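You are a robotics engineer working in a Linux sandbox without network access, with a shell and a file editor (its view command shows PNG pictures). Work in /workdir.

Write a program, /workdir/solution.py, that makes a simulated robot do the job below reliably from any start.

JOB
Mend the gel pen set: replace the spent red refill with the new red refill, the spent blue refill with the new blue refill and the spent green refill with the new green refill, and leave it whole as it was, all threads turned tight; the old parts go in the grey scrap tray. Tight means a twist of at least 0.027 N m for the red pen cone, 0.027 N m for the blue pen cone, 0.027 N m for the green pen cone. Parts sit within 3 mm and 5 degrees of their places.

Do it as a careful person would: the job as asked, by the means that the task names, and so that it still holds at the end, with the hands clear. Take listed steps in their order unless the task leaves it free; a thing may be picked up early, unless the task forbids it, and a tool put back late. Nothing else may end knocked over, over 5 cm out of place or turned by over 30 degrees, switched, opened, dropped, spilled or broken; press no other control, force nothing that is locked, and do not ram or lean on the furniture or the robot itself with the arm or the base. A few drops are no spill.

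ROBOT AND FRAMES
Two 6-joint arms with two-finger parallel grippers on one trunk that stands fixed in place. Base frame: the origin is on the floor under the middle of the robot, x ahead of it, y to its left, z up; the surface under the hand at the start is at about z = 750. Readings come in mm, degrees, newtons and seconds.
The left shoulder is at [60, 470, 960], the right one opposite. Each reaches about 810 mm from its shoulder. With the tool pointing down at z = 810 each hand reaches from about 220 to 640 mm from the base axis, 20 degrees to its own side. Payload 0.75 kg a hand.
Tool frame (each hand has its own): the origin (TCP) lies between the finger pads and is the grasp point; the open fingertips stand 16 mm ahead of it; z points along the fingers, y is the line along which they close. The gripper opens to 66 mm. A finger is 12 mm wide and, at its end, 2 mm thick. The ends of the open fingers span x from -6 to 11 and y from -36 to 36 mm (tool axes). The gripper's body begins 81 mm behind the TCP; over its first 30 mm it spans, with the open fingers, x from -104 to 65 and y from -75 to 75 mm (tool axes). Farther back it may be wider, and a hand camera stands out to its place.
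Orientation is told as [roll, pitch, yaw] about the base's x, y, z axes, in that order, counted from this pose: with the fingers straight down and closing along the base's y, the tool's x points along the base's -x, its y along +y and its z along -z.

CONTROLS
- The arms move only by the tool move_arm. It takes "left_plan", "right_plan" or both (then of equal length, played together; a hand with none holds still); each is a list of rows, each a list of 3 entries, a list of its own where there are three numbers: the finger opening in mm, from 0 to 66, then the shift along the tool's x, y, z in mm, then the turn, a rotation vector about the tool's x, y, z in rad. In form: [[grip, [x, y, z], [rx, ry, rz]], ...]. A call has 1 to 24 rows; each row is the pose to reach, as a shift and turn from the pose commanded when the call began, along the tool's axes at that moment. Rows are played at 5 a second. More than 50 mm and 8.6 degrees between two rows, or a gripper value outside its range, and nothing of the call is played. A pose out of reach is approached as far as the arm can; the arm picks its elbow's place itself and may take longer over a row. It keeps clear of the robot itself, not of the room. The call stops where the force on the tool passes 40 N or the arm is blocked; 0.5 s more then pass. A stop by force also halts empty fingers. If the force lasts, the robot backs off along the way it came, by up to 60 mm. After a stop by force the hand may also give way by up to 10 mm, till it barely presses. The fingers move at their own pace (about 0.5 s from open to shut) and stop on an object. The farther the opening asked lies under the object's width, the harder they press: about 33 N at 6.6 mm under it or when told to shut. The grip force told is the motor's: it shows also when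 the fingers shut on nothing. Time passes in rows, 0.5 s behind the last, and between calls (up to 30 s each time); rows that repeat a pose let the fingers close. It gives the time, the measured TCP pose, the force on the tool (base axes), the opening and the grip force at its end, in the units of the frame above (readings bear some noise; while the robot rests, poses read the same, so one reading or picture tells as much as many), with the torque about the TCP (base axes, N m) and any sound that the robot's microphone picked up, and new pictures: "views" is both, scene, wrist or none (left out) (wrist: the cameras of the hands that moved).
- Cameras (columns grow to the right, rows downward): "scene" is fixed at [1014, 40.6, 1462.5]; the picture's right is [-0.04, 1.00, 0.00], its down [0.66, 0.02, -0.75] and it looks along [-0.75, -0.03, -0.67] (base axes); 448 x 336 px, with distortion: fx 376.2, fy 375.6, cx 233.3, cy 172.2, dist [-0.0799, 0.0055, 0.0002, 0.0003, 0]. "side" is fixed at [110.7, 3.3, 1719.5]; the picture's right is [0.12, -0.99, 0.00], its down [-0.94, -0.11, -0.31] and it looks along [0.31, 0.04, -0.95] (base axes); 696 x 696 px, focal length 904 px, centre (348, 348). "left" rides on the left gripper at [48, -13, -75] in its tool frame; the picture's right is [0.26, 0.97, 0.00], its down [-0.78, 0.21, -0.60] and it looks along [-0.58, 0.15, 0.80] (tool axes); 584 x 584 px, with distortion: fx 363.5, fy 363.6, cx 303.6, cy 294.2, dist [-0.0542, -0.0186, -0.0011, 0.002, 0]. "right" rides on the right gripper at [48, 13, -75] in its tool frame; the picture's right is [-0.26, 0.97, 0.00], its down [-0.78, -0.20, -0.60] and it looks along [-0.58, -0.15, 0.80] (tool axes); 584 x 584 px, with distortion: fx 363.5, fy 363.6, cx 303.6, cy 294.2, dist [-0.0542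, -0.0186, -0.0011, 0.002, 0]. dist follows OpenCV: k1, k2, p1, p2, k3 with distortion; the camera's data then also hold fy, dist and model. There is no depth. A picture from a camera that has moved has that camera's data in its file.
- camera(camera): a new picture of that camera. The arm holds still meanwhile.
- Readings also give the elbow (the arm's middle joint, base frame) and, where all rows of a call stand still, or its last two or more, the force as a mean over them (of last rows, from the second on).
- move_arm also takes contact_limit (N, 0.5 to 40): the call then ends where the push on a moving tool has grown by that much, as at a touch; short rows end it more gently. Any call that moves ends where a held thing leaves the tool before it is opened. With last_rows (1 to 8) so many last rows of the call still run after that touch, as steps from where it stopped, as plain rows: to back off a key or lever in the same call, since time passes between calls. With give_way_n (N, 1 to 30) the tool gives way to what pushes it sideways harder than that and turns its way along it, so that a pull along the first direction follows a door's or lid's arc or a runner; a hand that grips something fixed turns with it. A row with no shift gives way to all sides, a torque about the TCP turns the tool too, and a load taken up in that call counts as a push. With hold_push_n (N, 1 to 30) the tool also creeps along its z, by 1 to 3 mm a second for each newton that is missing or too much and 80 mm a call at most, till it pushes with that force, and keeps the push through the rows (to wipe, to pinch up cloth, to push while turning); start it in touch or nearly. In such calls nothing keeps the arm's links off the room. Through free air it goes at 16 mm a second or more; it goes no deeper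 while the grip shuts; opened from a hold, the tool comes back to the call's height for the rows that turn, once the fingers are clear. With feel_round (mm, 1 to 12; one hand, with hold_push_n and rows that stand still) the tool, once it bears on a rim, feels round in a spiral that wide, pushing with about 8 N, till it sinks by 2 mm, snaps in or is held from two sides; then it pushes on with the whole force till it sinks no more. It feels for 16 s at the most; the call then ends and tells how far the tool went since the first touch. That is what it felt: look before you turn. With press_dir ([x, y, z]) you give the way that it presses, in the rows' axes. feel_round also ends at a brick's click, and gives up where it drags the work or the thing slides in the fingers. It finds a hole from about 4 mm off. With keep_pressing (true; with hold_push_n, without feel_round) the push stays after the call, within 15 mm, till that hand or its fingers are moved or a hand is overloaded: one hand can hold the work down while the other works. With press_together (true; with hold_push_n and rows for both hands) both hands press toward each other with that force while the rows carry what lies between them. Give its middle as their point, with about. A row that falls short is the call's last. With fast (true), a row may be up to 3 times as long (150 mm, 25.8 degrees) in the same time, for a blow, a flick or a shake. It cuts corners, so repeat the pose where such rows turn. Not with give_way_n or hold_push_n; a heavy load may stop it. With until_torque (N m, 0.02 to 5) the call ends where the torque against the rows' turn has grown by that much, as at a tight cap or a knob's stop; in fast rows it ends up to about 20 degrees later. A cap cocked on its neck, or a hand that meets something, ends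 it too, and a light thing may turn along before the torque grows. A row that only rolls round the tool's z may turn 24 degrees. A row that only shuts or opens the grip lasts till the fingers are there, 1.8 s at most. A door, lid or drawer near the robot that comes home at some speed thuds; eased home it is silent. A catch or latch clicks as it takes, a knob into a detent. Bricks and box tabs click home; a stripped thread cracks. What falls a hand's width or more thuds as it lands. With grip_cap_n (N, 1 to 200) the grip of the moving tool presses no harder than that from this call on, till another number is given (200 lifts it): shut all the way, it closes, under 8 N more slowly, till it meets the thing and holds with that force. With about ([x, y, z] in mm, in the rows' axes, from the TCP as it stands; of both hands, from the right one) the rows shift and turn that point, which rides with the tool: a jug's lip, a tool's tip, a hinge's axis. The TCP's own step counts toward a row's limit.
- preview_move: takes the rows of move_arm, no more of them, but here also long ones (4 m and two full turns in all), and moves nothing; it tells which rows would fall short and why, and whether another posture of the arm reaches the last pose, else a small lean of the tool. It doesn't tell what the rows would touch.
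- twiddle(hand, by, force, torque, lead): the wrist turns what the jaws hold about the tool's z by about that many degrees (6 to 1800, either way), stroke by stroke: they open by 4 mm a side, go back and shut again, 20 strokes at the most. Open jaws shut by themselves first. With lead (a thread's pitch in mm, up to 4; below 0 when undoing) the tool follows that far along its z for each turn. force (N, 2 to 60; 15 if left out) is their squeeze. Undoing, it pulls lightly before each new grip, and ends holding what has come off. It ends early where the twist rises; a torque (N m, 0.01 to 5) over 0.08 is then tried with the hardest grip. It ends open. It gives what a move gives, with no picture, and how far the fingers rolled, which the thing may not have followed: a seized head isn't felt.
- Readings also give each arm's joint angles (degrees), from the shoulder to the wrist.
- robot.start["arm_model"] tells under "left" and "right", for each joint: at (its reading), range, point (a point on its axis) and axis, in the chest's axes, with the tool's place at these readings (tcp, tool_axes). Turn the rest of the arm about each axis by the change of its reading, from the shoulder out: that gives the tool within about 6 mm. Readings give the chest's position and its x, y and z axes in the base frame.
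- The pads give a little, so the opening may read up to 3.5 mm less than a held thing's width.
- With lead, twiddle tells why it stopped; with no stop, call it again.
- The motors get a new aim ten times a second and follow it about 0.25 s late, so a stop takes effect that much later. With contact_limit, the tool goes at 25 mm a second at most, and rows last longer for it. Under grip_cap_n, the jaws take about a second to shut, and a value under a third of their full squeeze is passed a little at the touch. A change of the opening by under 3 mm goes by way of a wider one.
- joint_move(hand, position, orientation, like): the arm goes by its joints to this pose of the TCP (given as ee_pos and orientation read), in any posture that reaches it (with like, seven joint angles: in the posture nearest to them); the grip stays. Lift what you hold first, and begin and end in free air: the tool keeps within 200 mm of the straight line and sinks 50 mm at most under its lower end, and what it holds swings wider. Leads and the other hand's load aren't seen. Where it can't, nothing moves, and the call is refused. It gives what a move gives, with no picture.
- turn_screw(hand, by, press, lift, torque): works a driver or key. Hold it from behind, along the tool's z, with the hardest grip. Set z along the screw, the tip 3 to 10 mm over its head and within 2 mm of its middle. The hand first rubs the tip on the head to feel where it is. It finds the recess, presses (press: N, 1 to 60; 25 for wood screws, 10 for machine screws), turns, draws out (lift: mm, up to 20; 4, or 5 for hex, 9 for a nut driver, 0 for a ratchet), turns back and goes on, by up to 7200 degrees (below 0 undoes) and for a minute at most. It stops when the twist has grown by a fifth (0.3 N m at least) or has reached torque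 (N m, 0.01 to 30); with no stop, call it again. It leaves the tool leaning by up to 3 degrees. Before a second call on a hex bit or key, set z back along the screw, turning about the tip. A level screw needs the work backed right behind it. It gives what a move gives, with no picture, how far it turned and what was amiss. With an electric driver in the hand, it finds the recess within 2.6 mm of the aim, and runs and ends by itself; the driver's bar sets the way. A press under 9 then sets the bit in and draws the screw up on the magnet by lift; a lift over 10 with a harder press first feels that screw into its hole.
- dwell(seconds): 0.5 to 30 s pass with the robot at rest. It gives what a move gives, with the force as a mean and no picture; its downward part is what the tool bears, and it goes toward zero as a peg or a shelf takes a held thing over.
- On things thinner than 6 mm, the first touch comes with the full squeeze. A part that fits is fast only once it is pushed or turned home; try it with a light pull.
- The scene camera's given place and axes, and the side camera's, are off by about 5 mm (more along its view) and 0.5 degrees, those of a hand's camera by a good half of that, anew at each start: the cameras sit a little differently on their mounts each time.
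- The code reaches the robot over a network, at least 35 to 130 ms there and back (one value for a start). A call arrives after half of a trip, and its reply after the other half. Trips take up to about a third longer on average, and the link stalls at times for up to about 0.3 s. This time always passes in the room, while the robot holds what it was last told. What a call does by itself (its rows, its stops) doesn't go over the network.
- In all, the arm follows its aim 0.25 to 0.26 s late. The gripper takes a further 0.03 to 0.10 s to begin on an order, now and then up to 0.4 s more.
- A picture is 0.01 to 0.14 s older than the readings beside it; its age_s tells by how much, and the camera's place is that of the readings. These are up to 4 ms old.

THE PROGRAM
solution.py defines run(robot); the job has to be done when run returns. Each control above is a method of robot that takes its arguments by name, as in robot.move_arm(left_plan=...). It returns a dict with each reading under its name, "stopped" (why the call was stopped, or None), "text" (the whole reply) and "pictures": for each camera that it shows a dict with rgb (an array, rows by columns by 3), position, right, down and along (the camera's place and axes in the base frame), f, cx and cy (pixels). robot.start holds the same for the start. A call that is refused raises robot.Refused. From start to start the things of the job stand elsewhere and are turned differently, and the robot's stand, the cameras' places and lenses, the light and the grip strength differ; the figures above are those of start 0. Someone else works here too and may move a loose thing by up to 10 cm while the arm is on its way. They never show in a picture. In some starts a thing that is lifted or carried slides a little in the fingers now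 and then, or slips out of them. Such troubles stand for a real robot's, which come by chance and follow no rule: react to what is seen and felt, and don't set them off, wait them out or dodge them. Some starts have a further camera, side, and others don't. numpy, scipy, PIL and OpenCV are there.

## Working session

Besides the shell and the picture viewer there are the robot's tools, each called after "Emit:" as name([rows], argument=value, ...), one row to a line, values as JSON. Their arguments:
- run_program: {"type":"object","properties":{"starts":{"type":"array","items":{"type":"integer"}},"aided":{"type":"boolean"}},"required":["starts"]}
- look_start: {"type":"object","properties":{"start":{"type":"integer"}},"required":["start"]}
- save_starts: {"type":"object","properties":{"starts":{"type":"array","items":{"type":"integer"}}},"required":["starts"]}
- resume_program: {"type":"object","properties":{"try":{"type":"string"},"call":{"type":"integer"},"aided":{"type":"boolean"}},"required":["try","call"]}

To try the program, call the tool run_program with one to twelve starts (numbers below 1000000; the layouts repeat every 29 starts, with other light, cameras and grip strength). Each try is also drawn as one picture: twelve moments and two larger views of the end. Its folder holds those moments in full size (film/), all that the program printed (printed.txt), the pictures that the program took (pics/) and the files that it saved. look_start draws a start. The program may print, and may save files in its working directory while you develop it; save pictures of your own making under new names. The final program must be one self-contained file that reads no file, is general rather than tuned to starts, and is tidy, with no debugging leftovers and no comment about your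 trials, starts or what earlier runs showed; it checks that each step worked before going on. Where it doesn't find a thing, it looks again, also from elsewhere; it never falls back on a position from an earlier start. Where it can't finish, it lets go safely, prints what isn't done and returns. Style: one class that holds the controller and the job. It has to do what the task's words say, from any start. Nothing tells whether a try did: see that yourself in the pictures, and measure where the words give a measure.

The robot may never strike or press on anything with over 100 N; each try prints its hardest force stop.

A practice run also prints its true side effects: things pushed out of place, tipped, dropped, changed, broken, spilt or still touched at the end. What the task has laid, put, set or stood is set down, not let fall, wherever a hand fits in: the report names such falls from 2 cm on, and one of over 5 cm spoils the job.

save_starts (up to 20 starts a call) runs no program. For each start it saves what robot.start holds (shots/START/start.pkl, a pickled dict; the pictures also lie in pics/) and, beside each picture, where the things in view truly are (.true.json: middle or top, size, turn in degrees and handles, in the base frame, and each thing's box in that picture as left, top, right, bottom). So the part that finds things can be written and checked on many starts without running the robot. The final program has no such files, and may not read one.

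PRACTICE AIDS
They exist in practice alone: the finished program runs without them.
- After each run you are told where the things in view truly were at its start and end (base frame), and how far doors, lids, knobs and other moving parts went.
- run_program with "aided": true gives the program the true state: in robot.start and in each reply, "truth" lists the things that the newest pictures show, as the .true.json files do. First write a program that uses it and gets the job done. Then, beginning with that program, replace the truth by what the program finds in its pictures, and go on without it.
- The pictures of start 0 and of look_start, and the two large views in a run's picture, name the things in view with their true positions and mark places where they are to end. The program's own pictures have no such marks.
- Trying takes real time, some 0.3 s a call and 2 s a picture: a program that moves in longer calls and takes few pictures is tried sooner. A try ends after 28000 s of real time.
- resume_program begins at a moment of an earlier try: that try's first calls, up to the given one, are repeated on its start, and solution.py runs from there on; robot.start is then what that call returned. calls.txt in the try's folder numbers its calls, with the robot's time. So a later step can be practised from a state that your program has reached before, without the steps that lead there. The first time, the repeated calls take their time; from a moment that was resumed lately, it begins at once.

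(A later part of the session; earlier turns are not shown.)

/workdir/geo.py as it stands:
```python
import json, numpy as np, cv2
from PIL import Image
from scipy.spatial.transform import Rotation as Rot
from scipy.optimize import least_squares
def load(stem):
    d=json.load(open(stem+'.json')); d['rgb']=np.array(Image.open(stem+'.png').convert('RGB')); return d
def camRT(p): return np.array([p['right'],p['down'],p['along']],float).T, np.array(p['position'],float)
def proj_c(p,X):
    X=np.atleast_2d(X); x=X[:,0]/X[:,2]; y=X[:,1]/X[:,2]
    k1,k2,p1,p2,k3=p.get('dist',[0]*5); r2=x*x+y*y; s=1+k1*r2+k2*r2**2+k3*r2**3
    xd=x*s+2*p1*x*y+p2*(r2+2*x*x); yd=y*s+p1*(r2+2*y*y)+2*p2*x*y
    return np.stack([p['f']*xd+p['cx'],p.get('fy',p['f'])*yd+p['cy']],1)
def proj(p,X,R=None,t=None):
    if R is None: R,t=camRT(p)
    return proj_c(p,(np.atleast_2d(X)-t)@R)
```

View /workdir/m.png

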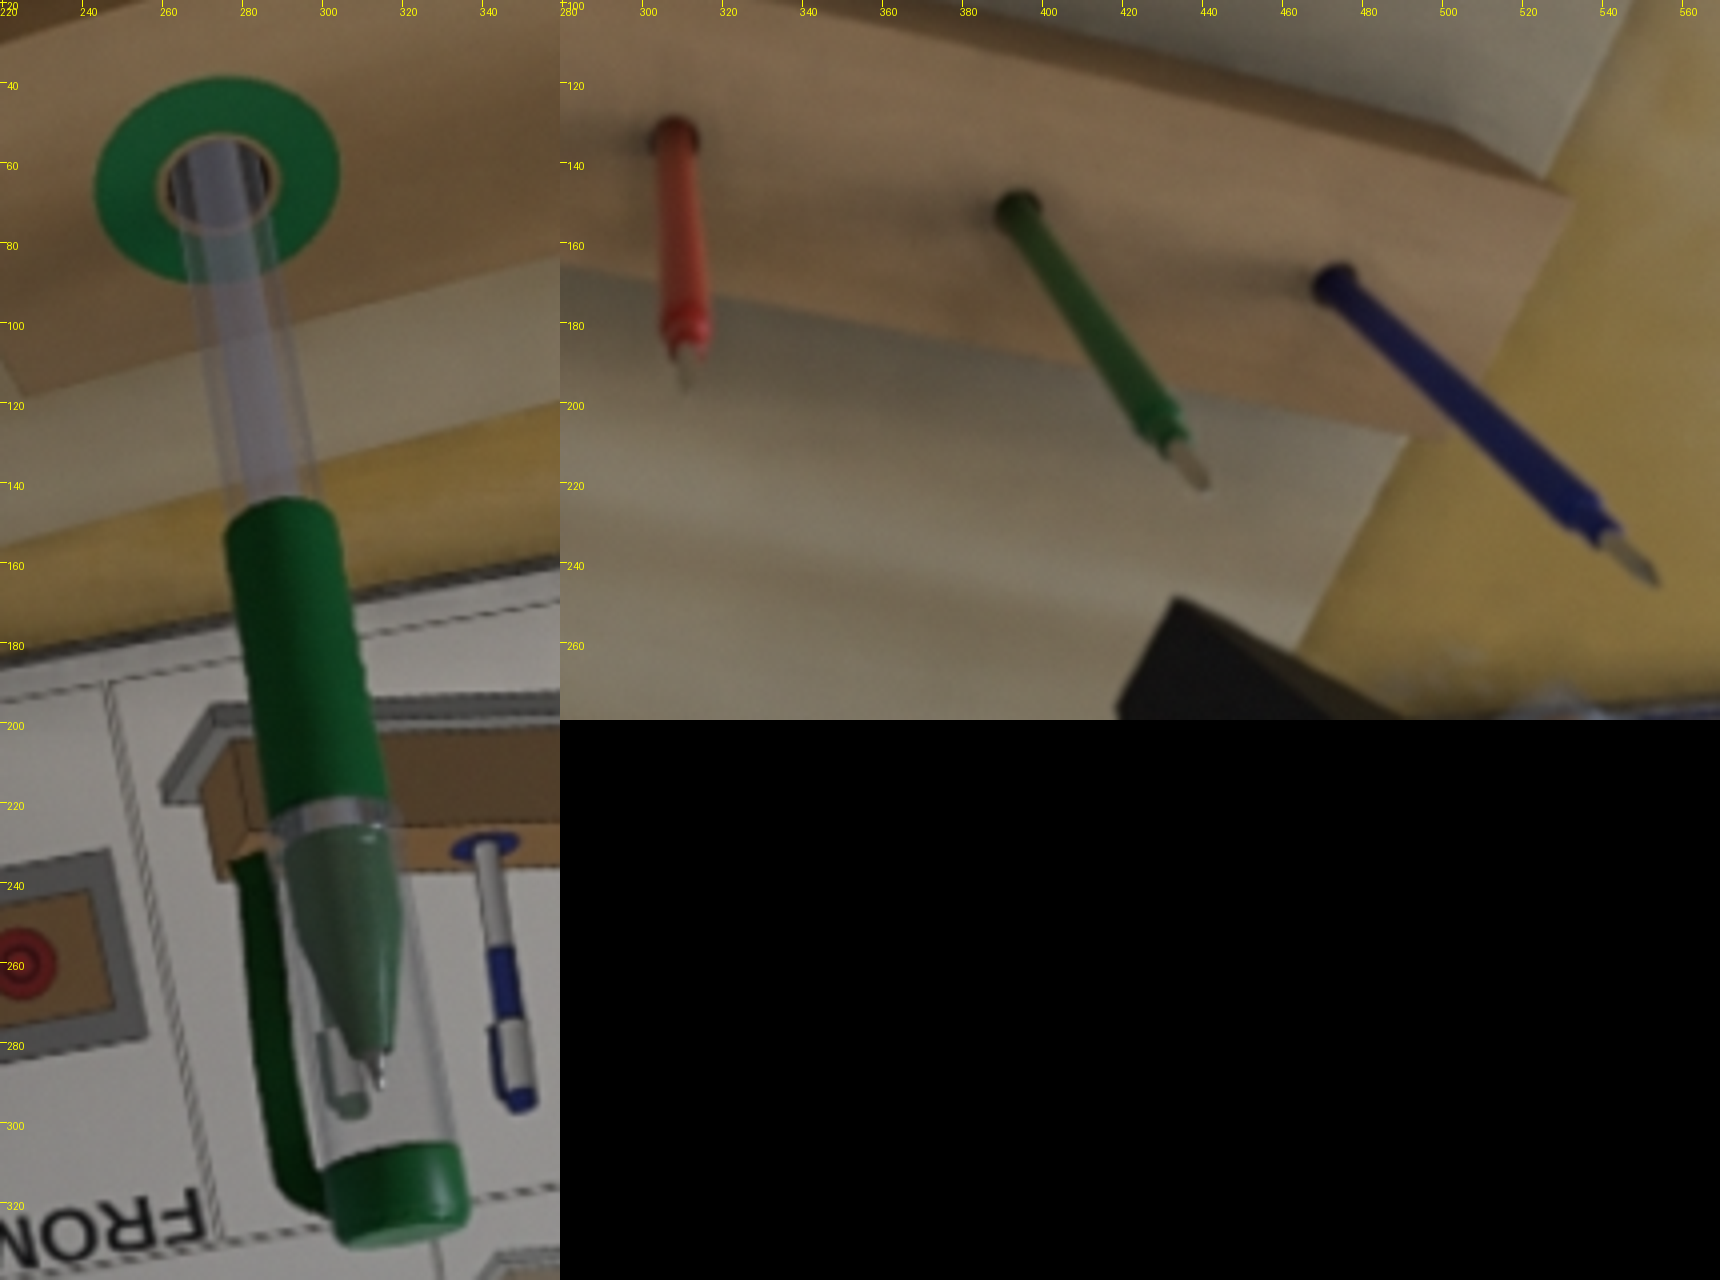

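```bash
cd /workdir; cat > q.py <<'E'
from geo import *
P='runs/003_start0/pics/'
def chk(stem,pts):
    p=load(P+stem); R,t=camRT(p)
    X=np.array([a for a,b in pts],float); u=np.array([b for a,b in pts],float)
    f=lambda x:(proj(p,X,Rot.from_rotvec(x[:3]).as_matrix()@R,t+x[3:])-u).ravel()
    r=least_squares(f,np.zeros(6),x_scale=[.01]*3+[1]*3)
    tcpc=np.array([0,-4.8,89.8]); Rn=Rot.from_rotvec(r.x[:3]).as_matrix()@R
    print(stem,'rot',np.degrees(r.x[:3]).round(1),'cam',r.x[3:].round(1),'tcp',(t+r.x[3:]+Rn@tcpc-t-R@tcpc).round(1),'res',np.abs(r.fun).max().round(1))
s=1/1.1
o=lambda x,y,ox,oy:((x-ox)*s,(y-oy)*s)
chk('002_right',[((460,-40,804),o(368,146,0,0)),((460,30,804),o(489,120,0,0)),((460,100,804),o(610,97,0,0)),((460,-40,915),o(403,293,0,0))])
chk('013_left',[((460,-40,804),o(694,738,642,642)),((460,30,804),o(835,762,642,642)),((460,100,804),o(976,790,642,642)),((460,30,915),o(729,844,642,642)),((460,100,915),o(984,889,642,642))])
chk('015_left',[((460,-40,804),o(1431,754,1284,642)),((460,30,804),o(1573,783,1284,642)),((460,100,804),o(1707,812,1284,642)),((460,30,915),o(1543,880,1284,642)),((460,-40,915),o(1293,836,1284,642))])
chk('011_left',[((400,200,799),(308,134)),((400,250,799),(394,152)),((400,300,799),(473,170)),((400,200,887),(311,196)),((400,250,887),(441,221)),((400,300,887),(554,246))])
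E
python3 q.py
```

```text
002_right rot [0.2 0.6 2.6] cam [-2.5 -0.3  3.4] tcp [-2.5  3.   2.7] res 0.2
013_left rot [ 1.5 -0.4 -2.8] cam [-1.6 -3.   1.9] tcp [-0.4 -3.5  2.6] res 0.8
015_left rot [ 1.2 -1.  -2.4] cam [-4.  -2.3  2.5] tcp [-2.3 -2.9  3.6] res 2.0
011_left rot [ 0.9 -0.3 -3. ] cam [-0.1 -0.3  1. ] tcp [ 0.8 -1.8  1.4] res 0.6
```

```bash
cd /workdir; cat > dev.py <<'E'
import numpy as np, pickle
from scipy.spatial.transform import Rotation as Rot
np.set_printoptions(precision=2,suppress=True,linewidth=200)
R0=np.diag([-1.,1,-1])
def rot(o): return Rot.from_euler('xyz',o,degrees=True).as_matrix()@R0
def eul(R): return Rot.from_matrix(R@R0).as_euler('xyz',degrees=True)
def rv(R): return Rot.from_matrix(R).as_rotvec()
def ex(v): return Rot.from_rotvec(v).as_matrix()
class Arm:
    def __init__(s,robot,h,g=66):
        s.r=robot;s.h=h;s.upd(robot.start);s.P=s.p.copy();s.R=s.Rm.copy();s.g=g
    def upd(s,r):
        s.last=r;h=s.h;s.p=np.array(r[h+'_ee_pos']);s.Rm=rot(r[h+'_orientation']);s.f=np.array(r[h+'_force']);s.w=r[h+'_width']
    def show(s,tag=''):
        r=s.last;h=s.h
        print(f"{tag:10s} t{r['t']:6.1f} cmd",s.P,'p-cmd',s.p-s.P,'dR',np.degrees(rv(s.Rm@s.R.T)),'F',s.f,'T',np.array(r[h+'_ft_torque']),'w',s.w,r[h+'_grip_force'],r['stopped'] or '',{k:v for k,v in r.items() if k not in s.r.start and 'allow' not in k})
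    def go(s,p=None,R=None,g=None,n=None,hold=0,tag='',views='none',step=30,**kw):
        p=s.P if p is None else np.array(p,float); R=s.R if R is None else R
        if g is not None: s.g=g
        d=s.R.T@(p-s.P); w=rv(s.R.T@R)
        n=n or int(max(1,np.linalg.norm(d)/step+1,np.degrees(np.linalg.norm(w))/7+1))
        rows=[[s.g,list(d*min(1,(i+1)/n)),list(w*min(1,(i+1)/n))] for i in range(n+hold)]
        r=s.r.move_arm(**{s.h+'_plan':rows},views=views,**kw)
        s.P=p.copy();s.R=R;s.upd(r);s.show(tag);return r
    def rel(s,d,**kw): return s.go(s.P+np.array(d,float),**kw)
    def settle(s,p,R=None,n=4,tol=.4,gain=1):
        for i in range(n):
            e=np.array(p)-s.p
            if np.linalg.norm(e)<tol: break
            s.go(s.P+gain*e,None if R is None else ex(gain*rv(R@s.Rm.T))@s.R,tag='settle',hold=1)
def truth(r,*keys):
    for t in r.get('truth') or []:
        if any(k in t['name'] for k in keys): print('   TRUE',t['name'],t.get('centre',t.get('top')),'yaw',t['yaw'],'tilt',t.get('tilt'),t.get('foot_top_z'),{k:v for k,v in t.items() if k not in('name','centre','top','yaw','tilt','foot_top_z','size','box')})
E
cat > solution.py <<'E'
import sys; sys.path.insert(0,'/workdir')
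from dev import *
def run(robot):
    L=Arm(robot,'left')
    L.go([440,130,960],rot([0,0,0]))
    for i in range(4): L.go(hold=4,tag='hold')
    for ax in range(3):
        for sg in(1,-1):
            for i in range(8):
                d=np.zeros(3);d[ax]=sg; L.rel(d,tag=f'{ax} {sg}')
    L.rel([0,0,30]);L.rel([0,0,-30]);L.settle([440,130,960],n=8)
    L.rel([0,0,-30]);L.rel([0,0,30]);L.settle([440,130,960],n=8)
    L.rel([0,0,-30],n=10);L.rel([0,0,30],n=10)
    L.rel([0,0,-30],n=20);L.rel([0,0,30],n=20)
    L.rel([0,30,0],n=1);L.rel([0,-30,0],n=1)
    L.rel([0,30,0],n=10);L.rel([0,-30,0],n=10)
    L.rel([-30,0,0],n=10);L.rel([30,0,0],n=10)
    L.upd(robot.dwell(seconds=10));L.show('dwell')
E
```

```text
(no output)
```

Emit:
run_program(starts=[0], aided=true)

```text
start 0: the program ran to its end; ended at 104 s after 84 calls; force stops 0; side effects: none; picture: runs/004_start0/film.png
truly, at the start (base frame, mm): red pen barrel middle [460.0, 100.0, 827.0], turned -90.0 degrees; new red refill middle [400.0, 200.0, 823.0], turned -90.0 degrees; blue pen barrel middle [460.0, 30.0, 827.0], turned -90.0 degrees; new blue refill middle [400.0, 300.0, 823.0], turned -90.0 degrees; green pen barrel middle [460.0, -40.0, 827.0], turned -90.0 degrees; new green refill middle [400.0, 250.0, 823.0], turned -90.0 degrees; red pen cone middle [460.0, 100.0, 890.0], turned -90.0 degrees; red pen cap middle [460.0, 99.0, 897.0], turned -90.0 degrees; blue pen cone middle [460.0, 30.0, 890.0], turned -90.0 degrees; blue pen cap middle [460.0, 29.0, 897.0], turned -90.0 degrees; green pen cone middle [460.0, -40.0, 890.0], turned -90.0 degrees; green pen cap middle [460.0, -41.0, 897.0], turned -90.0 degrees; spent red refill middle [460.0, 100.0, 839.0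], turned -90.0 degrees; spent blue refill middle [460.0, 30.0, 839.0], turned -90.0 degrees; spent green refill middle [460.0, -40.0, 839.0], turned -90.0 degrees; grey scrap tray top [390.0, -205.0, 763.0], turned -90.0 degrees
truly, at the end (base frame, mm): red pen barrel middle [460.0, 100.0, 827.0], turned -90.0 degrees; new red refill middle [400.0, 200.0, 823.0], turned -90.0 degrees; blue pen barrel middle [460.0, 30.0, 827.0], turned -90.0 degrees; new blue refill middle [400.0, 300.0, 823.0], turned -90.0 degrees; green pen barrel middle [460.0, -40.0, 827.0], turned -90.0 degrees; new green refill middle [400.0, 250.0, 823.0], turned -90.0 degrees; red pen cone middle [460.0, 100.0, 890.0], turned -90.0 degrees; red pen cap middle [460.0, 99.0, 897.0], turned -90.0 degrees; blue pen cone middle [460.0, 30.0, 890.0], turned -90.0 degrees; blue pen cap middle [460.0, 29.0, 897.0], turned -90.0 degrees; green pen cone middle [460.0, -40.0, 890.0], turned -90.0 degrees; green pen cap middle [460.0, -41.0, 897.0], turned -90.0 degrees; spent red refill middle [460.0, 100.0, 839.0], turned -90.0 degrees; spent blue refill middle [460.0, 30.0, 839.0], turned -90.0 degrees; spent green refill middle [460.0, -40.0, 839.0], turned -90.0 degrees; grey scrap tray top [390.0, -205.0, 763.0], turned -90.0 degrees
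 65.8 0.1  {}
settle     t  62.2 cmd [440.2 130.6 958.8] p-cmd [ 0.4 -1.3  1.1] dR [ 0.   0.  -0.1] F [ 4.5 -3.   3. ] T [0.16 0.19 0.  ] w 65.8 0.0  {}
settle     t  63.3 cmd [439.6 131.3 958.9] p-cmd [ 0.7 -1.6 -0.2] dR [ 0.1  0.1 -0.1] F [ 4.7 -4.5  2.7] T [ 0.18  0.17 -0.02] w 65.8 0.0  {}
settle     t  64.3 cmd [439.3 131.6 960.2] p-cmd [ 0.8 -1.7 -1.9] dR [ 0.1  0.1 -0.1] F [ 6.  -5.3  2.5] T [0.08 0.15 0.02] w 65.8 0.1  {}
settle     t  65.3 cmd [439.2 131.7 961.9] p-cmd [ 0.5 -1.7 -3.4] dR [ 0.2  0.2 -0.1] F [ 1.8 -2.1 -1.2] T [-0.18 -0.17  0.01] w 65.8 0.1  {}
settle     t  66.3 cmd [439.5 131.7 963.4] p-cmd [-0.3 -1.1 -4.8] dR [ 0.4  0.4 -0.1] F [-2.9  2.3 -3.1] T [-0.16 -0.2   0.02] w 65.8 0.0  {}
settle     t  67.3 cmd [440.3 131.1 964.8] p-cmd [-1.  -0.6 -4. ] dR [ 0.3  0.4 -0.1] F [-5.2  5.3 -3.9] T [-0.13 -0.17  0.  ] w 65.8 0.1  {}
           t  69.9 cmd [440.3 131.1 934.8] p-cmd [ 1.  -2.3  6.6] dR [-0.4 -0.4 -0.1] F [0.7 0.4 3.2] T [0.16 0.19 0.02] w 65.8 0.0  {}
           t  72.5 cmd [440.3 131.1 964.8] p-cmd [-1.1 -0.5 -4.8] dR [ 0.5  0.5 -0.1] F [-3.5  4.7 -3.3] T [-0.14 -0.11  0.03] w 65.8 0.1  {}
           t  77.1 cmd [440.3 131.1 934.8] p-cmd [ 0.4 -1.7  4.9] dR [-0.2 -0.3 -0.1] F [-0.1 -0.4  3.3] T [ 0.17  0.18 -0.02] w 65.8 0.1  {}
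           t  81.7 cmd [440.3 131.1 964.8] p-cmd [-0.6 -0.7 -4.3] dR [ 0.4  0.4 -0.1] F [-4.5  3.5 -3.8] T [-0.14 -0.15  0.02] w 65.8 0.0  {}
           t  82.5 cmd [440.3 161.1 964.8] p-cmd [ 1.5 -1.1 -8. ] dR [0.7 0.8 0.3] F [10.9 -9.   1.4] T [0.13 0.13 0.03] w 65.8 0.0  {}
           t  83.4 cmd [440.3 131.1 964.8] p-cmd [-2.2  0.1  2.2] dR [-0.  -0.1 -0.4] F [-8.9  7.5 -2.3] T [-0.06 -0.19 -0.04] w 65.8 0.0  {}
           t  86.0 cmd [440.3 161.1 964.8] p-cmd [-0.1 -2.3 -8.9] dR [ 0.7   0.9  -0.11] F [ 11.3 -10.    1.1] T [ 0.16  0.14 -0.03] w 65.8 0.0  {}
           t  88.6 cmd [440.3 131.1 964.8] p-cmd [0.5 1.3 1.3] dR [-0.  -0.1 -0.1] F [-9.9  8.  -3.2] T [-0.15 -0.16 -0.04] w 65.8 0.1  {}
           t  91.2 cmd [410.3 131.1 964.8] p-cmd [ 1.9 -0.8 -9. ] dR [ 0.8   0.8  -0.11] F [ 10.8 -10.5   0.6] T [ 0.15  0.22 -0.01] w 65.8 0.1  {}
           t  93.8 cmd [440.3 131.1 964.8] p-cmd [-1.7 -0.9  1.5] dR [-0.  -0.1 -0.1] F [-9.   8.2 -3.1] T [-0.12 -0.16 -0.05] w 65.8 0.1  {}
dwell      t 104.4 cmd [440.3 131.1 964.8] p-cmd [-1.2 -1.1  1.5] dR [-0.1 -0.1 -0.1] F [-5.7  4.1 -1.1] T [-0.05 -0.02  0.03] w 65.8 0.0  {'left_mean force': [-6.57, 5.76, -1.33], 'right_mean force': [-0.03, 0.03, -0.02]}
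```

```bash
cd /workdir; cat runs/$(ls runs | tail -1)/printed.txt
```

```text
           t   1.6 cmd [440. 130. 960.] p-cmd [-0.2  2.9  0.8] dR [0.1 0.  0. ] F [-9.1  8.5 -0.7] T [ 0.09  0.06 -0.04] w 65.8 0.0  {}
hold       t   3.2 cmd [440. 130. 960.] p-cmd [1.2 1.1 0.7] dR [-0.  -0.1 -0.1] F [-8.8  7.7 -2.5] T [-0.15 -0.18  0.04] w 65.8 0.1  {'left_mean force': [-8.82, 8.18, -2.58], 'right_mean force': [-1.02, -0.74, -0.96]}
hold       t   4.8 cmd [440. 130. 960.] p-cmd [1.3 1.  0.7] dR [-0.1 -0.1 -0.1] F [-7.6  7.1 -1.9] T [-0.15 -0.16 -0.05] w 65.8 0.1  {'left_mean force': [-8.17, 7.47, -2.22], 'right_mean force': [-0.77, -0.76, -0.83]}
hold       t   6.4 cmd [440. 130. 960.] p-cmd [1.3 0.8 0.7] dR [-0.1 -0.1 -0.1] F [-6.7  7.4 -2.4] T [-0.14 -0.16 -0.02] w 65.8 0.1  {'left_mean force': [-7.2, 6.99, -1.82], 'right_mean force': [-0.93, -0.44, -0.64]}
hold       t   8.0 cmd [440. 130. 960.] p-cmd [1.4 0.7 0.7] dR [-0.1 -0.1 -0.1] F [-6.1  6.  -1.2] T [-0.11 -0.15 -0.04] w 65.8 0.0  {'left_mean force': [-6.61, 6.2, -1.68], 'right_mean force': [-0.51, -0.34, -0.89]}
0 1        t   8.9 cmd [441. 130. 960.] p-cmd [0.3 0.7 1.1] dR [-0.  -0.1 -0.1] F [-8.1  8.4 -3.5] T [-0.14 -0.18 -0.02] w 65.8 0.1  {}
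0 1        t   9.7 cmd [442. 130. 960.] p-cmd [-0.2  0.5  1.5] dR [-0.  -0.1 -0.1] F [-9.1  8.2 -2.6] T [-0.16 -0.18  0.01] w 65.8 0.0  {}
0 1        t  10.5 cmd [443. 130. 960.] p-cmd [-0.4 -0.2  1.5] dR [-0.  -0.1 -0.1] F [-9.   8.7 -3.1] T [-0.16 -0.17  0.03] w 65.8 0.0  {}
0 1        t  11.3 cmd [444. 130. 960.] p-cmd [-1.2 -0.4  1.8] dR [-0.  -0.1 -0.1] F [-10.4   7.3  -3.2] T [-0.13 -0.19  0.02] w 65.8 0.0  {}
0 1        t  12.1 cmd [445. 130. 960.] p-cmd [-1.5 -1.5  1.7] dR [-0.  -0.1 -0.1] F [-10.4   8.5  -3.1] T [-0.14 -0.18  0.  ] w 65.8 0.0  {}
0 1        t  12.9 cmd [446. 130. 960.] p-cmd [-1.5 -1.8  2. ] dR [-0.  -0.1 -0.1] F [-10.4   8.7  -3.3] T [-0.14 -0.18  0.03] w 65.8 0.0  {}
0 1        t  13.7 cmd [447. 130. 960.] p-cmd [-1.7 -0.8  1.8] dR [-0.  -0.1 -0.1] F [-8.4  6.9 -2.4] T [-0.06 -0.09  0.01] w 65.8 0.2  {}
0 1        t  14.6 cmd [448. 130. 960.] p-cmd [-1.9 -1.5  1.4] dR [-0.  -0.1 -0.1] F [-10.5   8.7  -3. ] T [-0.16 -0.21  0.02] w 65.8 0.1  {}
0 -1       t  15.4 cmd [447. 130. 960.] p-cmd [-0.6 -1.8  1.7] dR [-0.  -0.1 -0.1] F [-1.6  0.4  1.1] T [ 0.   -0.01 -0.01] w 65.8 0.0  {}
0 -1       t  16.2 cmd [446. 130. 960.] p-cmd [ 0.2 -1.2  0.5] dR [ 0.   0.  -0.1] F [ 3.3 -3.3  3.4] T [0.15 0.14 0.  ] w 65.8 0.1  {}
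0 -1       t  17.0 cmd [445. 130. 960.] p-cmd [ 1.1 -1.1  0.4] dR [ 0.   0.  -0.1] F [ 1.8 -0.5  1.2] T [ 0.03 -0.02 -0.03] w 65.8 0.1  {}
0 -1       t  17.8 cmd [444. 130. 960.] p-cmd [ 1.7 -0.8 -0.8] dR [ 0.2  0.1 -0.1] F [ 5.6 -3.8  1.9] T [ 0.17  0.14 -0.01] w 65.8 0.1  {}
0 -1       t  18.6 cmd [443. 130. 960.] p-cmd [ 1.4  0.  -3.7] dR [ 0.4  0.4 -0.1] F [ 7.9 -7.2  2.3] T [ 0.16  0.13 -0.03] w 65.8 0.1  {}
0 -1       t  19.4 cmd [442. 130. 960.] p-cmd [ 1.6  0.1 -5. ] dR [ 0.5  0.5 -0. ] F [ 9.8 -7.6  2.2] T [0.14 0.18 0.04] w 65.8 0.0  {}
0 -1       t  20.2 cmd [441. 130. 960.] p-cmd [ 1.6  0.2 -6.8] dR [ 0.6  0.6 -0. ] F [ 9.7 -8.5  1.4] T [0.19 0.14 0.03] w 65.8 0.0  {}
0 -1       t  21.0 cmd [440. 130. 960.] p-cmd [ 1.5  0.5 -8.3] dR [ 0.8   0.8  -0.01] F [10.7 -9.7  0.8] T [ 0.16  0.16 -0.03] w 65.8 0.1  {}
1 1        t  21.8 cmd [440. 131. 960.] p-cmd [ 1.4 -0.5 -8.3] dR [ 0.7  0.8 -0.1] F [11.1 -9.9  1.7] T [0.18 0.17 0.01] w 65.8 0.1  {}
1 1        t  22.7 cmd [440. 132. 960.] p-cmd [  0.7  -1.  -10.4] dR [ 0.9   0.9  -0.11] F [ 11.9 -10.5   1.5] T [ 0.11  0.13 -0.02] w 65.8 0.1  {}
1 1        t  23.5 cmd [440. 133. 960.] p-cmd [  0.6  -1.9 -10.4] dR [ 0.9   0.9  -0.11] F [ 11.7 -11.3   1. ] T [0.13 0.17 0.01] w 65.8 0.1  {}
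1 1        t  24.3 cmd [440. 134. 960.] p-cmd [  0.   -2.5 -10.3] dR [ 0.8   0.9  -0.11] F [ 12.  -11.    0.3] T [0.16 0.16 0.02] w 65.8 0.1  {}
1 1        t  25.1 cmd [440. 135. 960.] p-cmd [ -0.1  -2.6 -10.2] dR [ 0.8   0.9  -0.11] F [ 11.5 -10.4   0.8] T [0.15 0.17 0.  ] w 65.8 0.0  {}
1 1        t  25.9 cmd [440. 136. 960.] p-cmd [ -0.5  -3.  -10.2] dR [ 0.8   0.9  -0.11] F [ 12.  -10.4   0.3] T [ 0.15  0.16 -0.05] w 65.8 0.1  {}
1 1        t  26.7 cmd [440. 137. 960.] p-cmd [  0.1  -2.2 -10.1] dR [ 0.8   0.9  -0.11] F [ 11.8 -10.1   1.7] T [ 0.16  0.19 -0.04] w 65.8 0.0  {}
1 1        t  27.5 cmd [440. 138. 960.] p-cmd [ -0.3  -2.3 -10. ] dR [ 0.8   0.9  -0.11] F [ 12.5 -10.8   1. ] T [ 0.15  0.14 -0.04] w 65.8 0.1  {}
1 -1       t  28.4 cmd [440. 137. 960.] p-cmd [-0.3 -1.3 -9.9] dR [ 0.8   0.9  -0.11] F [ 7.8 -6.4 -0.5] T [ 0.08  0.08 -0.03] w 65.8 0.0  {}
1 -1       t  29.3 cmd [440. 136. 960.] p-cmd [-0.3 -0.3 -9.7] dR [ 0.8   0.9  -0.11] F [ 3.8 -3.3 -2.9] T [-0.02 -0.05  0.02] w 65.8 0.0  {}
1 -1       t  30.1 cmd [440. 135. 960.] p-cmd [-0.2  0.6 -9.1] dR [ 0.8   0.8  -0.11] F [-1.8  1.5 -4.4] T [-0.17 -0.18 -0.02] w 65.8 0.1  {}
1 -1       t  30.9 cmd [440. 134. 960.] p-cmd [ 0.5  0.8 -7.6] dR [ 0.6  0.6 -0. ] F [-2.2  2.3 -2.7] T [-0.14 -0.19 -0.02] w 65.8 0.0  {}
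1 -1       t  31.7 cmd [440. 133. 960.] p-cmd [ 0.6  1.6 -7. ] dR [ 0.5  0.6 -0. ] F [-3.3  2.5 -3.2] T [-0.15 -0.19  0.01] w 65.8 0.0  {}
1 -1       t  32.5 cmd [440. 132. 960.] p-cmd [ 0.3  1.5 -5.5] dR [ 0.5  0.5 -0. ] F [-4.5  3.5 -3.9] T [-0.13 -0.16  0.  ] w 65.8 0.0  {}
1 -1       t  33.3 cmd [440. 131. 960.] p-cmd [ 0.2  1.3 -4.4] dR [ 0.3  0.3 -0. ] F [-5.3  4.8 -3.2] T [-0.13 -0.16 -0.04] w 65.8 0.0  {}
1 -1       t  34.1 cmd [440. 130. 960.] p-cmd [ 0.4  1.2 -2.7] dR [ 0.2  0.2 -0.1] F [-6.7  5.4 -2.9] T [-0.14 -0.15  0.02] w 65.8 0.0  {}
2 1        t  34.9 cmd [440. 130. 961.] p-cmd [ 0.2  1.2 -3.3] dR [ 0.3  0.2 -0.1] F [-6.4  5.  -3. ] T [-0.14 -0.23  0.01] w 65.8 0.0  {}
2 1        t  35.7 cmd [440. 130. 962.] p-cmd [ 0.1  1.3 -3.6] dR [ 0.3  0.3 -0.1] F [-6.1  4.9 -3.1] T [-0.15 -0.22  0.  ] w 65.8 0.0  {}
2 1        t  36.6 cmd [440. 130. 963.] p-cmd [ 0.3  1.1 -2.8] dR [ 0.3  0.2 -0.1] F [-3.7  3.6 -2.5] T [-0.11 -0.15 -0.02] w 65.8 0.0  {}
2 1        t  37.4 cmd [440. 130. 964.] p-cmd [ 0.   1.5 -3.5] dR [ 0.3  0.3 -0.1] F [-5.2  6.  -4. ] T [-0.15 -0.17  0.01] w 65.8 0.1  {}
2 1        t  38.2 cmd [440. 130. 965.] p-cmd [ 0.4  1.  -2.9] dR [ 0.3  0.2 -0.1] F [-6.   6.9 -3.3] T [-0.15 -0.19 -0.03] w 65.8 0.0  {}
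2 1        t  39.0 cmd [440. 130. 966.] p-cmd [ 0.4  0.9 -2.9] dR [ 0.3  0.3 -0.1] F [-5.9  5.4 -2.7] T [-0.12 -0.19 -0.02] w 65.8 0.0  {}
2 1        t  39.8 cmd [440. 130. 967.] p-cmd [ 0.5  1.  -2.5] dR [ 0.2  0.2 -0.1] F [-6.3  5.4 -2.9] T [-0.15 -0.18 -0.02] w 65.8 0.1  {}
2 1        t  40.6 cmd [440. 130. 968.] p-cmd [ 0.7  0.6 -2.1] dR [ 0.2  0.2 -0.1] F [-5.7  6.2 -4.1] T [-0.15 -0.22 -0.01] w 65.8 0.0  {}
2 -1       t  41.4 cmd [440. 130. 967.] p-cmd [ 0.7  0.6 -1. ] dR [ 0.2  0.2 -0.1] F [-0.5  0.   1. ] T [0.11 0.14 0.01] w 65.8 0.2  {}
2 -1       t  42.2 cmd [440. 130. 966.] p-cmd [1.1 0.2 0. ] dR [ 0.1  0.1 -0.1] F [ 2.4 -2.3  3. ] T [0.18 0.17 0.02] w 65.8 0.0  {}
2 -1       t  43.0 cmd [440. 130. 965.] p-cmd [ 1.2 -0.1  1. ] dR [ 0.1 -0.  -0.1] F [ 1.  -0.6  1.8] T [ 0.2   0.22 -0.02] w 65.8 0.0  {}
2 -1       t  43.9 cmd [440. 130. 964.] p-cmd [ 1.6 -0.4  1.2] dR [ 0.   0.  -0.1] F [ 3.6 -4.2  2.5] T [ 0.2   0.21 -0.01] w 65.8 0.0  {}
2 -1       t  44.7 cmd [440. 130. 963.] p-cmd [ 1.7 -0.5  2.1] dR [-0.  -0.1 -0.1] F [ 4.  -2.9  2.6] T [ 0.17  0.15 -0.01] w 65.8 0.0  {}
2 -1       t  45.5 cmd [440. 130. 962.] p-cmd [ 1.  -0.1  0.9] dR [ 0.   0.  -0.1] F [ 4.5 -3.2  2.9] T [ 0.14  0.16 -0.01] w 65.8 0.2  {}
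2 -1       t  46.3 cmd [440. 130. 961.] p-cmd [ 1.3 -0.2  1.4] dR [ 0.   0.  -0.1] F [ 3.9 -2.8  3.4] T [0.17 0.18 0.01] w 65.8 0.0  {}
2 -1       t  47.1 cmd [440. 130. 960.] p-cmd [ 1.4 -0.3  2.1] dR [-0.  -0.1 -0.1] F [ 4.5 -4.   3.7] T [ 0.19  0.16 -0.04] w 65.8 0.0  {}
           t  48.1 cmd [440. 130. 990.] p-cmd [ 0.3  0.7 -4.1] dR [ 0.3  0.3 -0.1] F [-5.4  5.2 -4. ] T [-0.15 -0.15 -0.02] w 65.8 0.0  {}
           t  49.1 cmd [440. 130. 960.] p-cmd [ 1.6 -0.5  3.1] dR [-0.1 -0.1 -0.1] F [ 2.6 -2.7  2.4] T [ 0.12  0.14 -0.02] w 65.8 0.1  {}
settle     t  50.1 cmd [438.4 130.5 956.9] p-cmd [ 2.  -0.2 -1. ] dR [ 0.1  0.1 -0.1] F [ 5.5 -5.   2.4] T [0.11 0.18 0.  ] w 65.8 0.1  {}
settle     t  51.1 cmd [438.  130.2 961. ] p-cmd [ 1.1  0.4 -5. ] dR [ 0.3  0.3 -0.1] F [-1.5  1.1 -2.5] T [-0.15 -0.21  0.  ] w 65.8 0.1  {}
settle     t  52.1 cmd [438.9 129.6 965. ] p-cmd [ 0.3  0.8 -3.7] dR [ 0.3  0.4 -0.1] F [-5.5  6.1 -3.4] T [-0.16 -0.14 -0.02] w 65.8 0.1  {}
settle     t  53.2 cmd [439.7 129.2 963.7] p-cmd [-0.1  1.1 -1.6] dR [ 0.3  0.3 -0.1] F [-6.4  5.7 -3.1] T [-0.11 -0.09  0.  ] w 65.8 0.1  {}
settle     t  54.2 cmd [440.1 128.9 961.6] p-cmd [-0.3  1.2  0.7] dR [ 0.2  0.2 -0.1] F [-3.9  3.5  0.1] T [ 0.15  0.14 -0.03] w 65.8 0.0  {}
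settle     t  55.2 cmd [440.3 128.8 959.3] p-cmd [0.1 0.5 2.8] dR [ 0.   0.  -0.1] F [-1.4  0.6  1.1] T [0.17 0.18 0.  ] w 65.8 0.0  {}
settle     t  56.2 cmd [439.9 129.5 957.2] p-cmd [ 0.9 -0.7  1.6] dR [-0.1 -0.1 -0.1] F [ 2.9 -2.7  2.5] T [ 0.17  0.18 -0.04] w 65.8 0.0  {}
settle     t  57.2 cmd [439.1 130.7 958.4] p-cmd [ 0.7 -1.  -1.2] dR [ 0.1  0.1 -0.1] F [ 5.3 -4.1  1.9] T [ 0.15  0.14 -0.02] w 65.8 0.0  {}
           t  58.2 cmd [439.1 130.7 928.4] p-cmd [ 0.8 -0.9  6.5] dR [-0.3 -0.4 -0.1] F [ 0.9 -0.9  3.9] T [0.14 0.15 0.02] w 65.8 0.1  {}
           t  59.2 cmd [439.1 130.7 958.4] p-cmd [-0.7  0.3 -6.2] dR [ 0.5  0.5 -0.1] F [-4.8  5.4 -2.9] T [-0.13 -0.14  0.  ] w 65.8 0.1  {}
settle     t  60.2 cmd [440.7 129.7 966.2] p-cmd [-0.8  0.  -2.8] dR [ 0.2  0.2 -0.1] F [-7.   6.3 -2.7] T [-0.16 -0.17  0.02] w 65.8 0.0  {}
settle     t  61.2 cmd [440.8 130.  962.8] p-cmd [-0.2 -0.6  1.2] dR [ 0.1  0.1 -0.1] F [ 1.6 -0.9  2.2] T [0.16 0.19 0.03] w 65.8 0.1  {}
settle     t  62.2 cmd [440.2 130.6 958.8] p-cmd [ 0.4 -1.3  1.1] dR [ 0.   0.  -0.1] F [ 4.5 -3.   3. ] T [0.16 0.19 0.  ] w 65.8 0.0  {}
settle     t  63.3 cmd [439.6 131.3 958.9] p-cmd [ 0.7 -1.6 -0.2] dR [ 0.1  0.1 -0.1] F [ 4.7 -4.5  2.7] T [ 0.18  0.17 -0.02] w 65.8 0.0  {}
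settle     t  64.3 cmd [439.3 131.6 960.2] p-cmd [ 0.8 -1.7 -1.9] dR [ 0.1  0.1 -0.1] F [ 6.  -5.3  2.5] T [0.08 0.15 0.02] w 65.8 0.1  {}
settle     t  65.3 cmd [439.2 131.7 961.9] p-cmd [ 0.5 -1.7 -3.4] dR [ 0.2  0.2 -0.1] F [ 1.8 -2.1 -1.2] T [-0.18 -0.17  0.01] w 65.8 0.1  {}
settle     t  66.3 cmd [439.5 131.7 963.4] p-cmd [-0.3 -1.1 -4.8] dR [ 0.4  0.4 -0.1] F [-2.9  2.3 -3.1] T [-0.16 -0.2   0.02] w 65.8 0.0  {}
settle     t  67.3 cmd [440.3 131.1 964.8] p-cmd [-1.  -0.6 -4. ] dR [ 0.3  0.4 -0.1] F [-5.2  5.3 -3.9] T [-0.13 -0.17  0.  ] w 65.8 0.1  {}
           t  69.9 cmd [440.3 131.1 934.8] p-cmd [ 1.  -2.3  6.6] dR [-0.4 -0.4 -0.1] F [0.7 0.4 3.2] T [0.16 0.19 0.02] w 65.8 0.0  {}
           t  72.5 cmd [440.3 131.1 964.8] p-cmd [-1.1 -0.5 -4.8] dR [ 0.5  0.5 -0.1] F [-3.5  4.7 -3.3] T [-0.14 -0.11  0.03] w 65.8 0.1  {}
           t  77.1 cmd [440.3 131.1 934.8] p-cmd [ 0.4 -1.7  4.9] dR [-0.2 -0.3 -0.1] F [-0.1 -0.4  3.3] T [ 0.17  0.18 -0.02] w 65.8 0.1  {}
           t  81.7 cmd [440.3 131.1 964.8] p-cmd [-0.6 -0.7 -4.3] dR [ 0.4  0.4 -0.1] F [-4.5  3.5 -3.8] T [-0.14 -0.15  0.02] w 65.8 0.0  {}
           t  82.5 cmd [440.3 161.1 964.8] p-cmd [ 1.5 -1.1 -8. ] dR [0.7 0.8 0.3] F [10.9 -9.   1.4] T [0.13 0.13 0.03] w 65.8 0.0  {}
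           t  83.4 cmd [440.3 131.1 964.8] p-cmd [-2.2  0.1  2.2] dR [-0.  -0.1 -0.4] F [-8.9  7.5 -2.3] T [-0.06 -0.19 -0.04] w 65.8 0.0  {}
           t  86.0 cmd [440.3 161.1 964.8] p-cmd [-0.1 -2.3 -8.9] dR [ 0.7   0.9  -0.11] F [ 11.3 -10.    1.1] T [ 0.16  0.14 -0.03] w 65.8 0.0  {}
           t  88.6 cmd [440.3 131.1 964.8] p-cmd [0.5 1.3 1.3] dR [-0.  -0.1 -0.1] F [-9.9  8.  -3.2] T [-0.15 -0.16 -0.04] w 65.8 0.1  {}
           t  91.2 cmd [410.3 131.1 964.8] p-cmd [ 1.9 -0.8 -9. ] dR [ 0.8   0.8  -0.11] F [ 10.8 -10.5   0.6] T [ 0.15  0.22 -0.01] w 65.8 0.1  {}
           t  93.8 cmd [440.3 131.1 964.8] p-cmd [-1.7 -0.9  1.5] dR [-0.  -0.1 -0.1] F [-9.   8.2 -3.1] T [-0.12 -0.16 -0.05] w 65.8 0.1  {}
dwell      t 104.4 cmd [440.3 131.1 964.8] p-cmd [-1.2 -1.1  1.5] dR [-0.1 -0.1 -0.1] F [-5.7  4.1 -1.1] T [-0.05 -0.02  0.03] w 65.8 0.0  {'left_mean force': [-6.57, 5.76, -1.33], 'right_mean force': [-0.03, 0.03, -0.02]}
```

```bash
cd /workdir; cat > kin.py <<'E'
import numpy as np
from scipy.spatial.transform import Rotation as Rot
UA=np.hypot(300,59.55); OFF=np.arctan2(59.55,300); FA=300.; TL=199.7
def Rz(a): c,s=np.cos(a),np.sin(a); return np.array([[c,-s,0],[s,c,0],[0,0,1.]])
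def Ry(a): c,s=np.cos(a),np.sin(a); return np.array([[c,0,s],[0,1.,0],[-s,0,c]])
def SH(h): return np.array([60.,470 if h=='left' else -470,960])
def fk(h,q,jac=False):
    "q: azimuth, shoulder, elbow, roll, pitch, roll (rad), same signs for both arms"
    S=SH(h);A=Rz(q[0]);B=A@Ry(q[1]);E=S+B@[59.55,0,300];C=B@Ry(q[2]);W=E+C@[0,0,FA]
    D=C@Rz(q[3]);F=D@Ry(q[4]);G=F@Rz(q[5]);p=W+G@[0,0,TL]
    if not jac: return p,G
    ax=[np.array([0,0,1.]),A[:,1],A[:,1],C[:,2],D[:,1],F[:,2]];pt=[S,S,E,W,W,W]
    return p,G,np.array([np.r_[np.cross(a,p-o),a] for a,o in zip(ax,pt)]).T
def ik(h,p,R,near=None):
    W=p-R[:,2]*TL-SH(h);az=np.arctan2(W[1],W[0]);r=np.hypot(W[0],W[1]);d=np.linalg.norm(W)
    c=(d*d-UA*UA-FA*FA)/(2*UA*FA)
    if abs(c)>1: return None
    b=np.arccos(c);up=np.arctan2(r,W[2])-np.arctan2(FA*np.sin(b),UA+FA*np.cos(b))
    q2=up-OFF;q3=b+OFF
    M=(Rz(az)@Ry(q2+q3)).T@R
    q5=np.arccos(np.clip(M[2,2],-1,1));q4=np.arctan2(M[1,2],M[0,2]);q6=np.arctan2(M[2,1],-M[2,0])
    return np.array([az,q2,q3,q4,q5,q6])
E
cat > q.py <<'E'
from kin import *; from dev import *
import pickle
for s in range(5):
    d=pickle.load(open(f'shots/{s}/start.pkl','rb'))
    for h in('left','right'):
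        q=ik(h,np.array(d[h+'_ee_pos']),rot(d[h+'_orientation']))
        print(h,np.degrees(q),d['arm_model'][h]['at'],np.linalg.norm(np.array(d['arm_model'][h]['tcp'])-d['arm_model'][h]['point'][5]).round(2))
E
python3 q.py
```

```text
left [-41.22   9.72  82.15   0.06  88.98 -41.11] [41.24, 9.72, 0.0, 82.13, -0.03, 89.0, 41.09] 199.72
right [51.79 15.27 74.47  0.04 91.18 51.59] [51.8, 15.29, 0.0, 74.46, 0.02, 91.2, 51.52] 199.73
left [-52.76  20.43  66.79  -0.05  93.7  -52.56] [52.75, 20.49, 0.0, 66.7, 0.08, 93.8, 52.52] 199.73
right [50.71  9.69 77.53  0.21 93.48 50.42] [50.69, 9.74, 0.0, 77.44, 0.25, 93.6, 50.33] 199.72
left [-49.3    0.04  80.09  -0.06 100.72 -49.21] [49.27, 0.09, 0.0, 80.01, 0.11, 100.81, 49.09] 199.73
right [61.04 19.28 63.45 -0.08 98.03 60.83] [61.03, 19.34, 0.0, 63.35, -0.02, 98.13, 60.76] 199.72
left [-50.72   9.75  82.13   0.06  88.98 -50.52] [50.7, 9.76, 0.0, 82.11, -0.03, 89.03, 50.47] 199.72
right [54.52 28.98 53.29 -0.01 98.6  54.12] [54.51, 29.07, 0.0, 53.07, 0.05, 98.79, 54.04] 199.83
left [-49.53   3.85  70.77  -0.07 106.22 -49.35] [49.5, 3.83, 0.0, 70.8, 0.12, 106.21, 49.33] 199.72
right [54.51 29.24 52.87 -0.06 98.83 54.2 ] [54.52, 29.32, 0.0, 52.72, 0.0, 98.96, 54.12] 199.73
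```

```bash
cd /workdir; cat > solution.py <<'E'
import sys; sys.path.insert(0,'/workdir')
from dev import *
from kin import *
def run(robot):
    rng=np.random.default_rng(0); log=[]
    L=Arm(robot,'left'); L.show=lambda tag='':None
    def rec(tag):
        r=L.last; log.append(dict(tag=tag,t=r['t'],P=L.P,R=L.R,p=L.p,Rm=L.Rm,f=L.f,T=np.array(r['left_ft_torque']),q=r['left_joint angles']))
    for p,o in(([440,130,980],[0,0,0]),([420,60,990],[0,-40,-45])):
        L.go(p,rot(o)); rec('start')
        q0=ik('left',L.P,L.R)
        for j in range(6):
            amp=[.15,.1,.25,.4,.25,.5][j]
            for k in [1,2,3,4,5,6,7,8,7,6,5,4,3,2,1,0,-1,-2,-3,-4,0]:
                q=q0.copy();q[j]+=np.radians(amp*k)
                L.go(*fk('left',q),n=1,hold=1); rec(f'j{j}')
        for k in range(30):
            q=q0+np.radians(rng.normal(size=6)*[1,1,2,2,2,2])
            L.go(*fk('left',q),n=3,hold=1); rec('rand')
            if k%5==0:
                for i in range(2): L.go(hold=4);rec('hold')
    pickle.dump(log,open('log.pkl','wb'))
E
```

```text
(no output)
```

Emit:
run_program(starts=[0])

```text
start 0: the program ran to its end; ended at 383 s after 338 calls; force stops 0; side effects: none; picture: runs/005_start0/film.png
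truly, at the start (base frame, mm): red pen barrel middle [460.0, 100.0, 827.0], turned -90.0 degrees; new red refill middle [400.0, 200.0, 823.0], turned -90.0 degrees; blue pen barrel middle [460.0, 30.0, 827.0], turned -90.0 degrees; new blue refill middle [400.0, 300.0, 823.0], turned -90.0 degrees; green pen barrel middle [460.0, -40.0, 827.0], turned -90.0 degrees; new green refill middle [400.0, 250.0, 823.0], turned -90.0 degrees; red pen cone middle [460.0, 100.0, 890.0], turned -90.0 degrees; red pen cap middle [460.0, 99.0, 897.0], turned -90.0 degrees; blue pen cone middle [460.0, 30.0, 890.0], turned -90.0 degrees; blue pen cap middle [460.0, 29.0, 897.0], turned -90.0 degrees; green pen cone middle [460.0, -40.0, 890.0], turned -90.0 degrees; green pen cap middle [460.0, -41.0, 897.0], turned -90.0 degrees; spent red refill middle [460.0, 100.0, 839.0], turned -90.0 degrees; spent blue refill middle [460.0, 30.0, 839.0], turned -90.0 degrees; spent green refill middle [460.0, -40.0, 839.0], turned -90.0 degrees; grey scrap tray top [390.0, -205.0, 763.0], turned -90.0 degrees
truly, at the end (base frame, mm): red pen barrel middle [460.0, 100.0, 827.0], turned -90.0 degrees; new red refill middle [400.0, 200.0, 823.0], turned -90.0 degrees; blue pen barrel middle [460.0, 30.0, 827.0], turned -90.0 degrees; new blue refill middle [400.0, 300.0, 823.0], turned -90.0 degrees; green pen barrel middle [460.0, -40.0, 827.0], turned -90.0 degrees; new green refill middle [400.0, 250.0, 823.0], turned -90.0 degrees; red pen cone middle [460.0, 100.0, 890.0], turned -90.0 degrees; red pen cap middle [460.0, 99.0, 897.0], turned -90.0 degrees; blue pen cone middle [460.0, 30.0, 890.0], turned -90.0 degrees; blue pen cap middle [460.0, 29.0, 897.0], turned -90.0 degrees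; green pen cone middle [460.0, -40.0, 890.0], turned -90.0 degrees; green pen cap middle [460.0, -41.0, 897.0], turned -90.0 degrees; spent red refill middle [460.0, 100.0, 839.0], turned -90.0 degrees; spent blue refill middle [460.0, 30.0, 839.0], turned -90.0 degrees; spent green refill middle [460.0, -40.0, 839.0], turned -90.0 degrees; grey scrap tray top [390.0, -205.0, 763.0], turned -90.0 degrees
```

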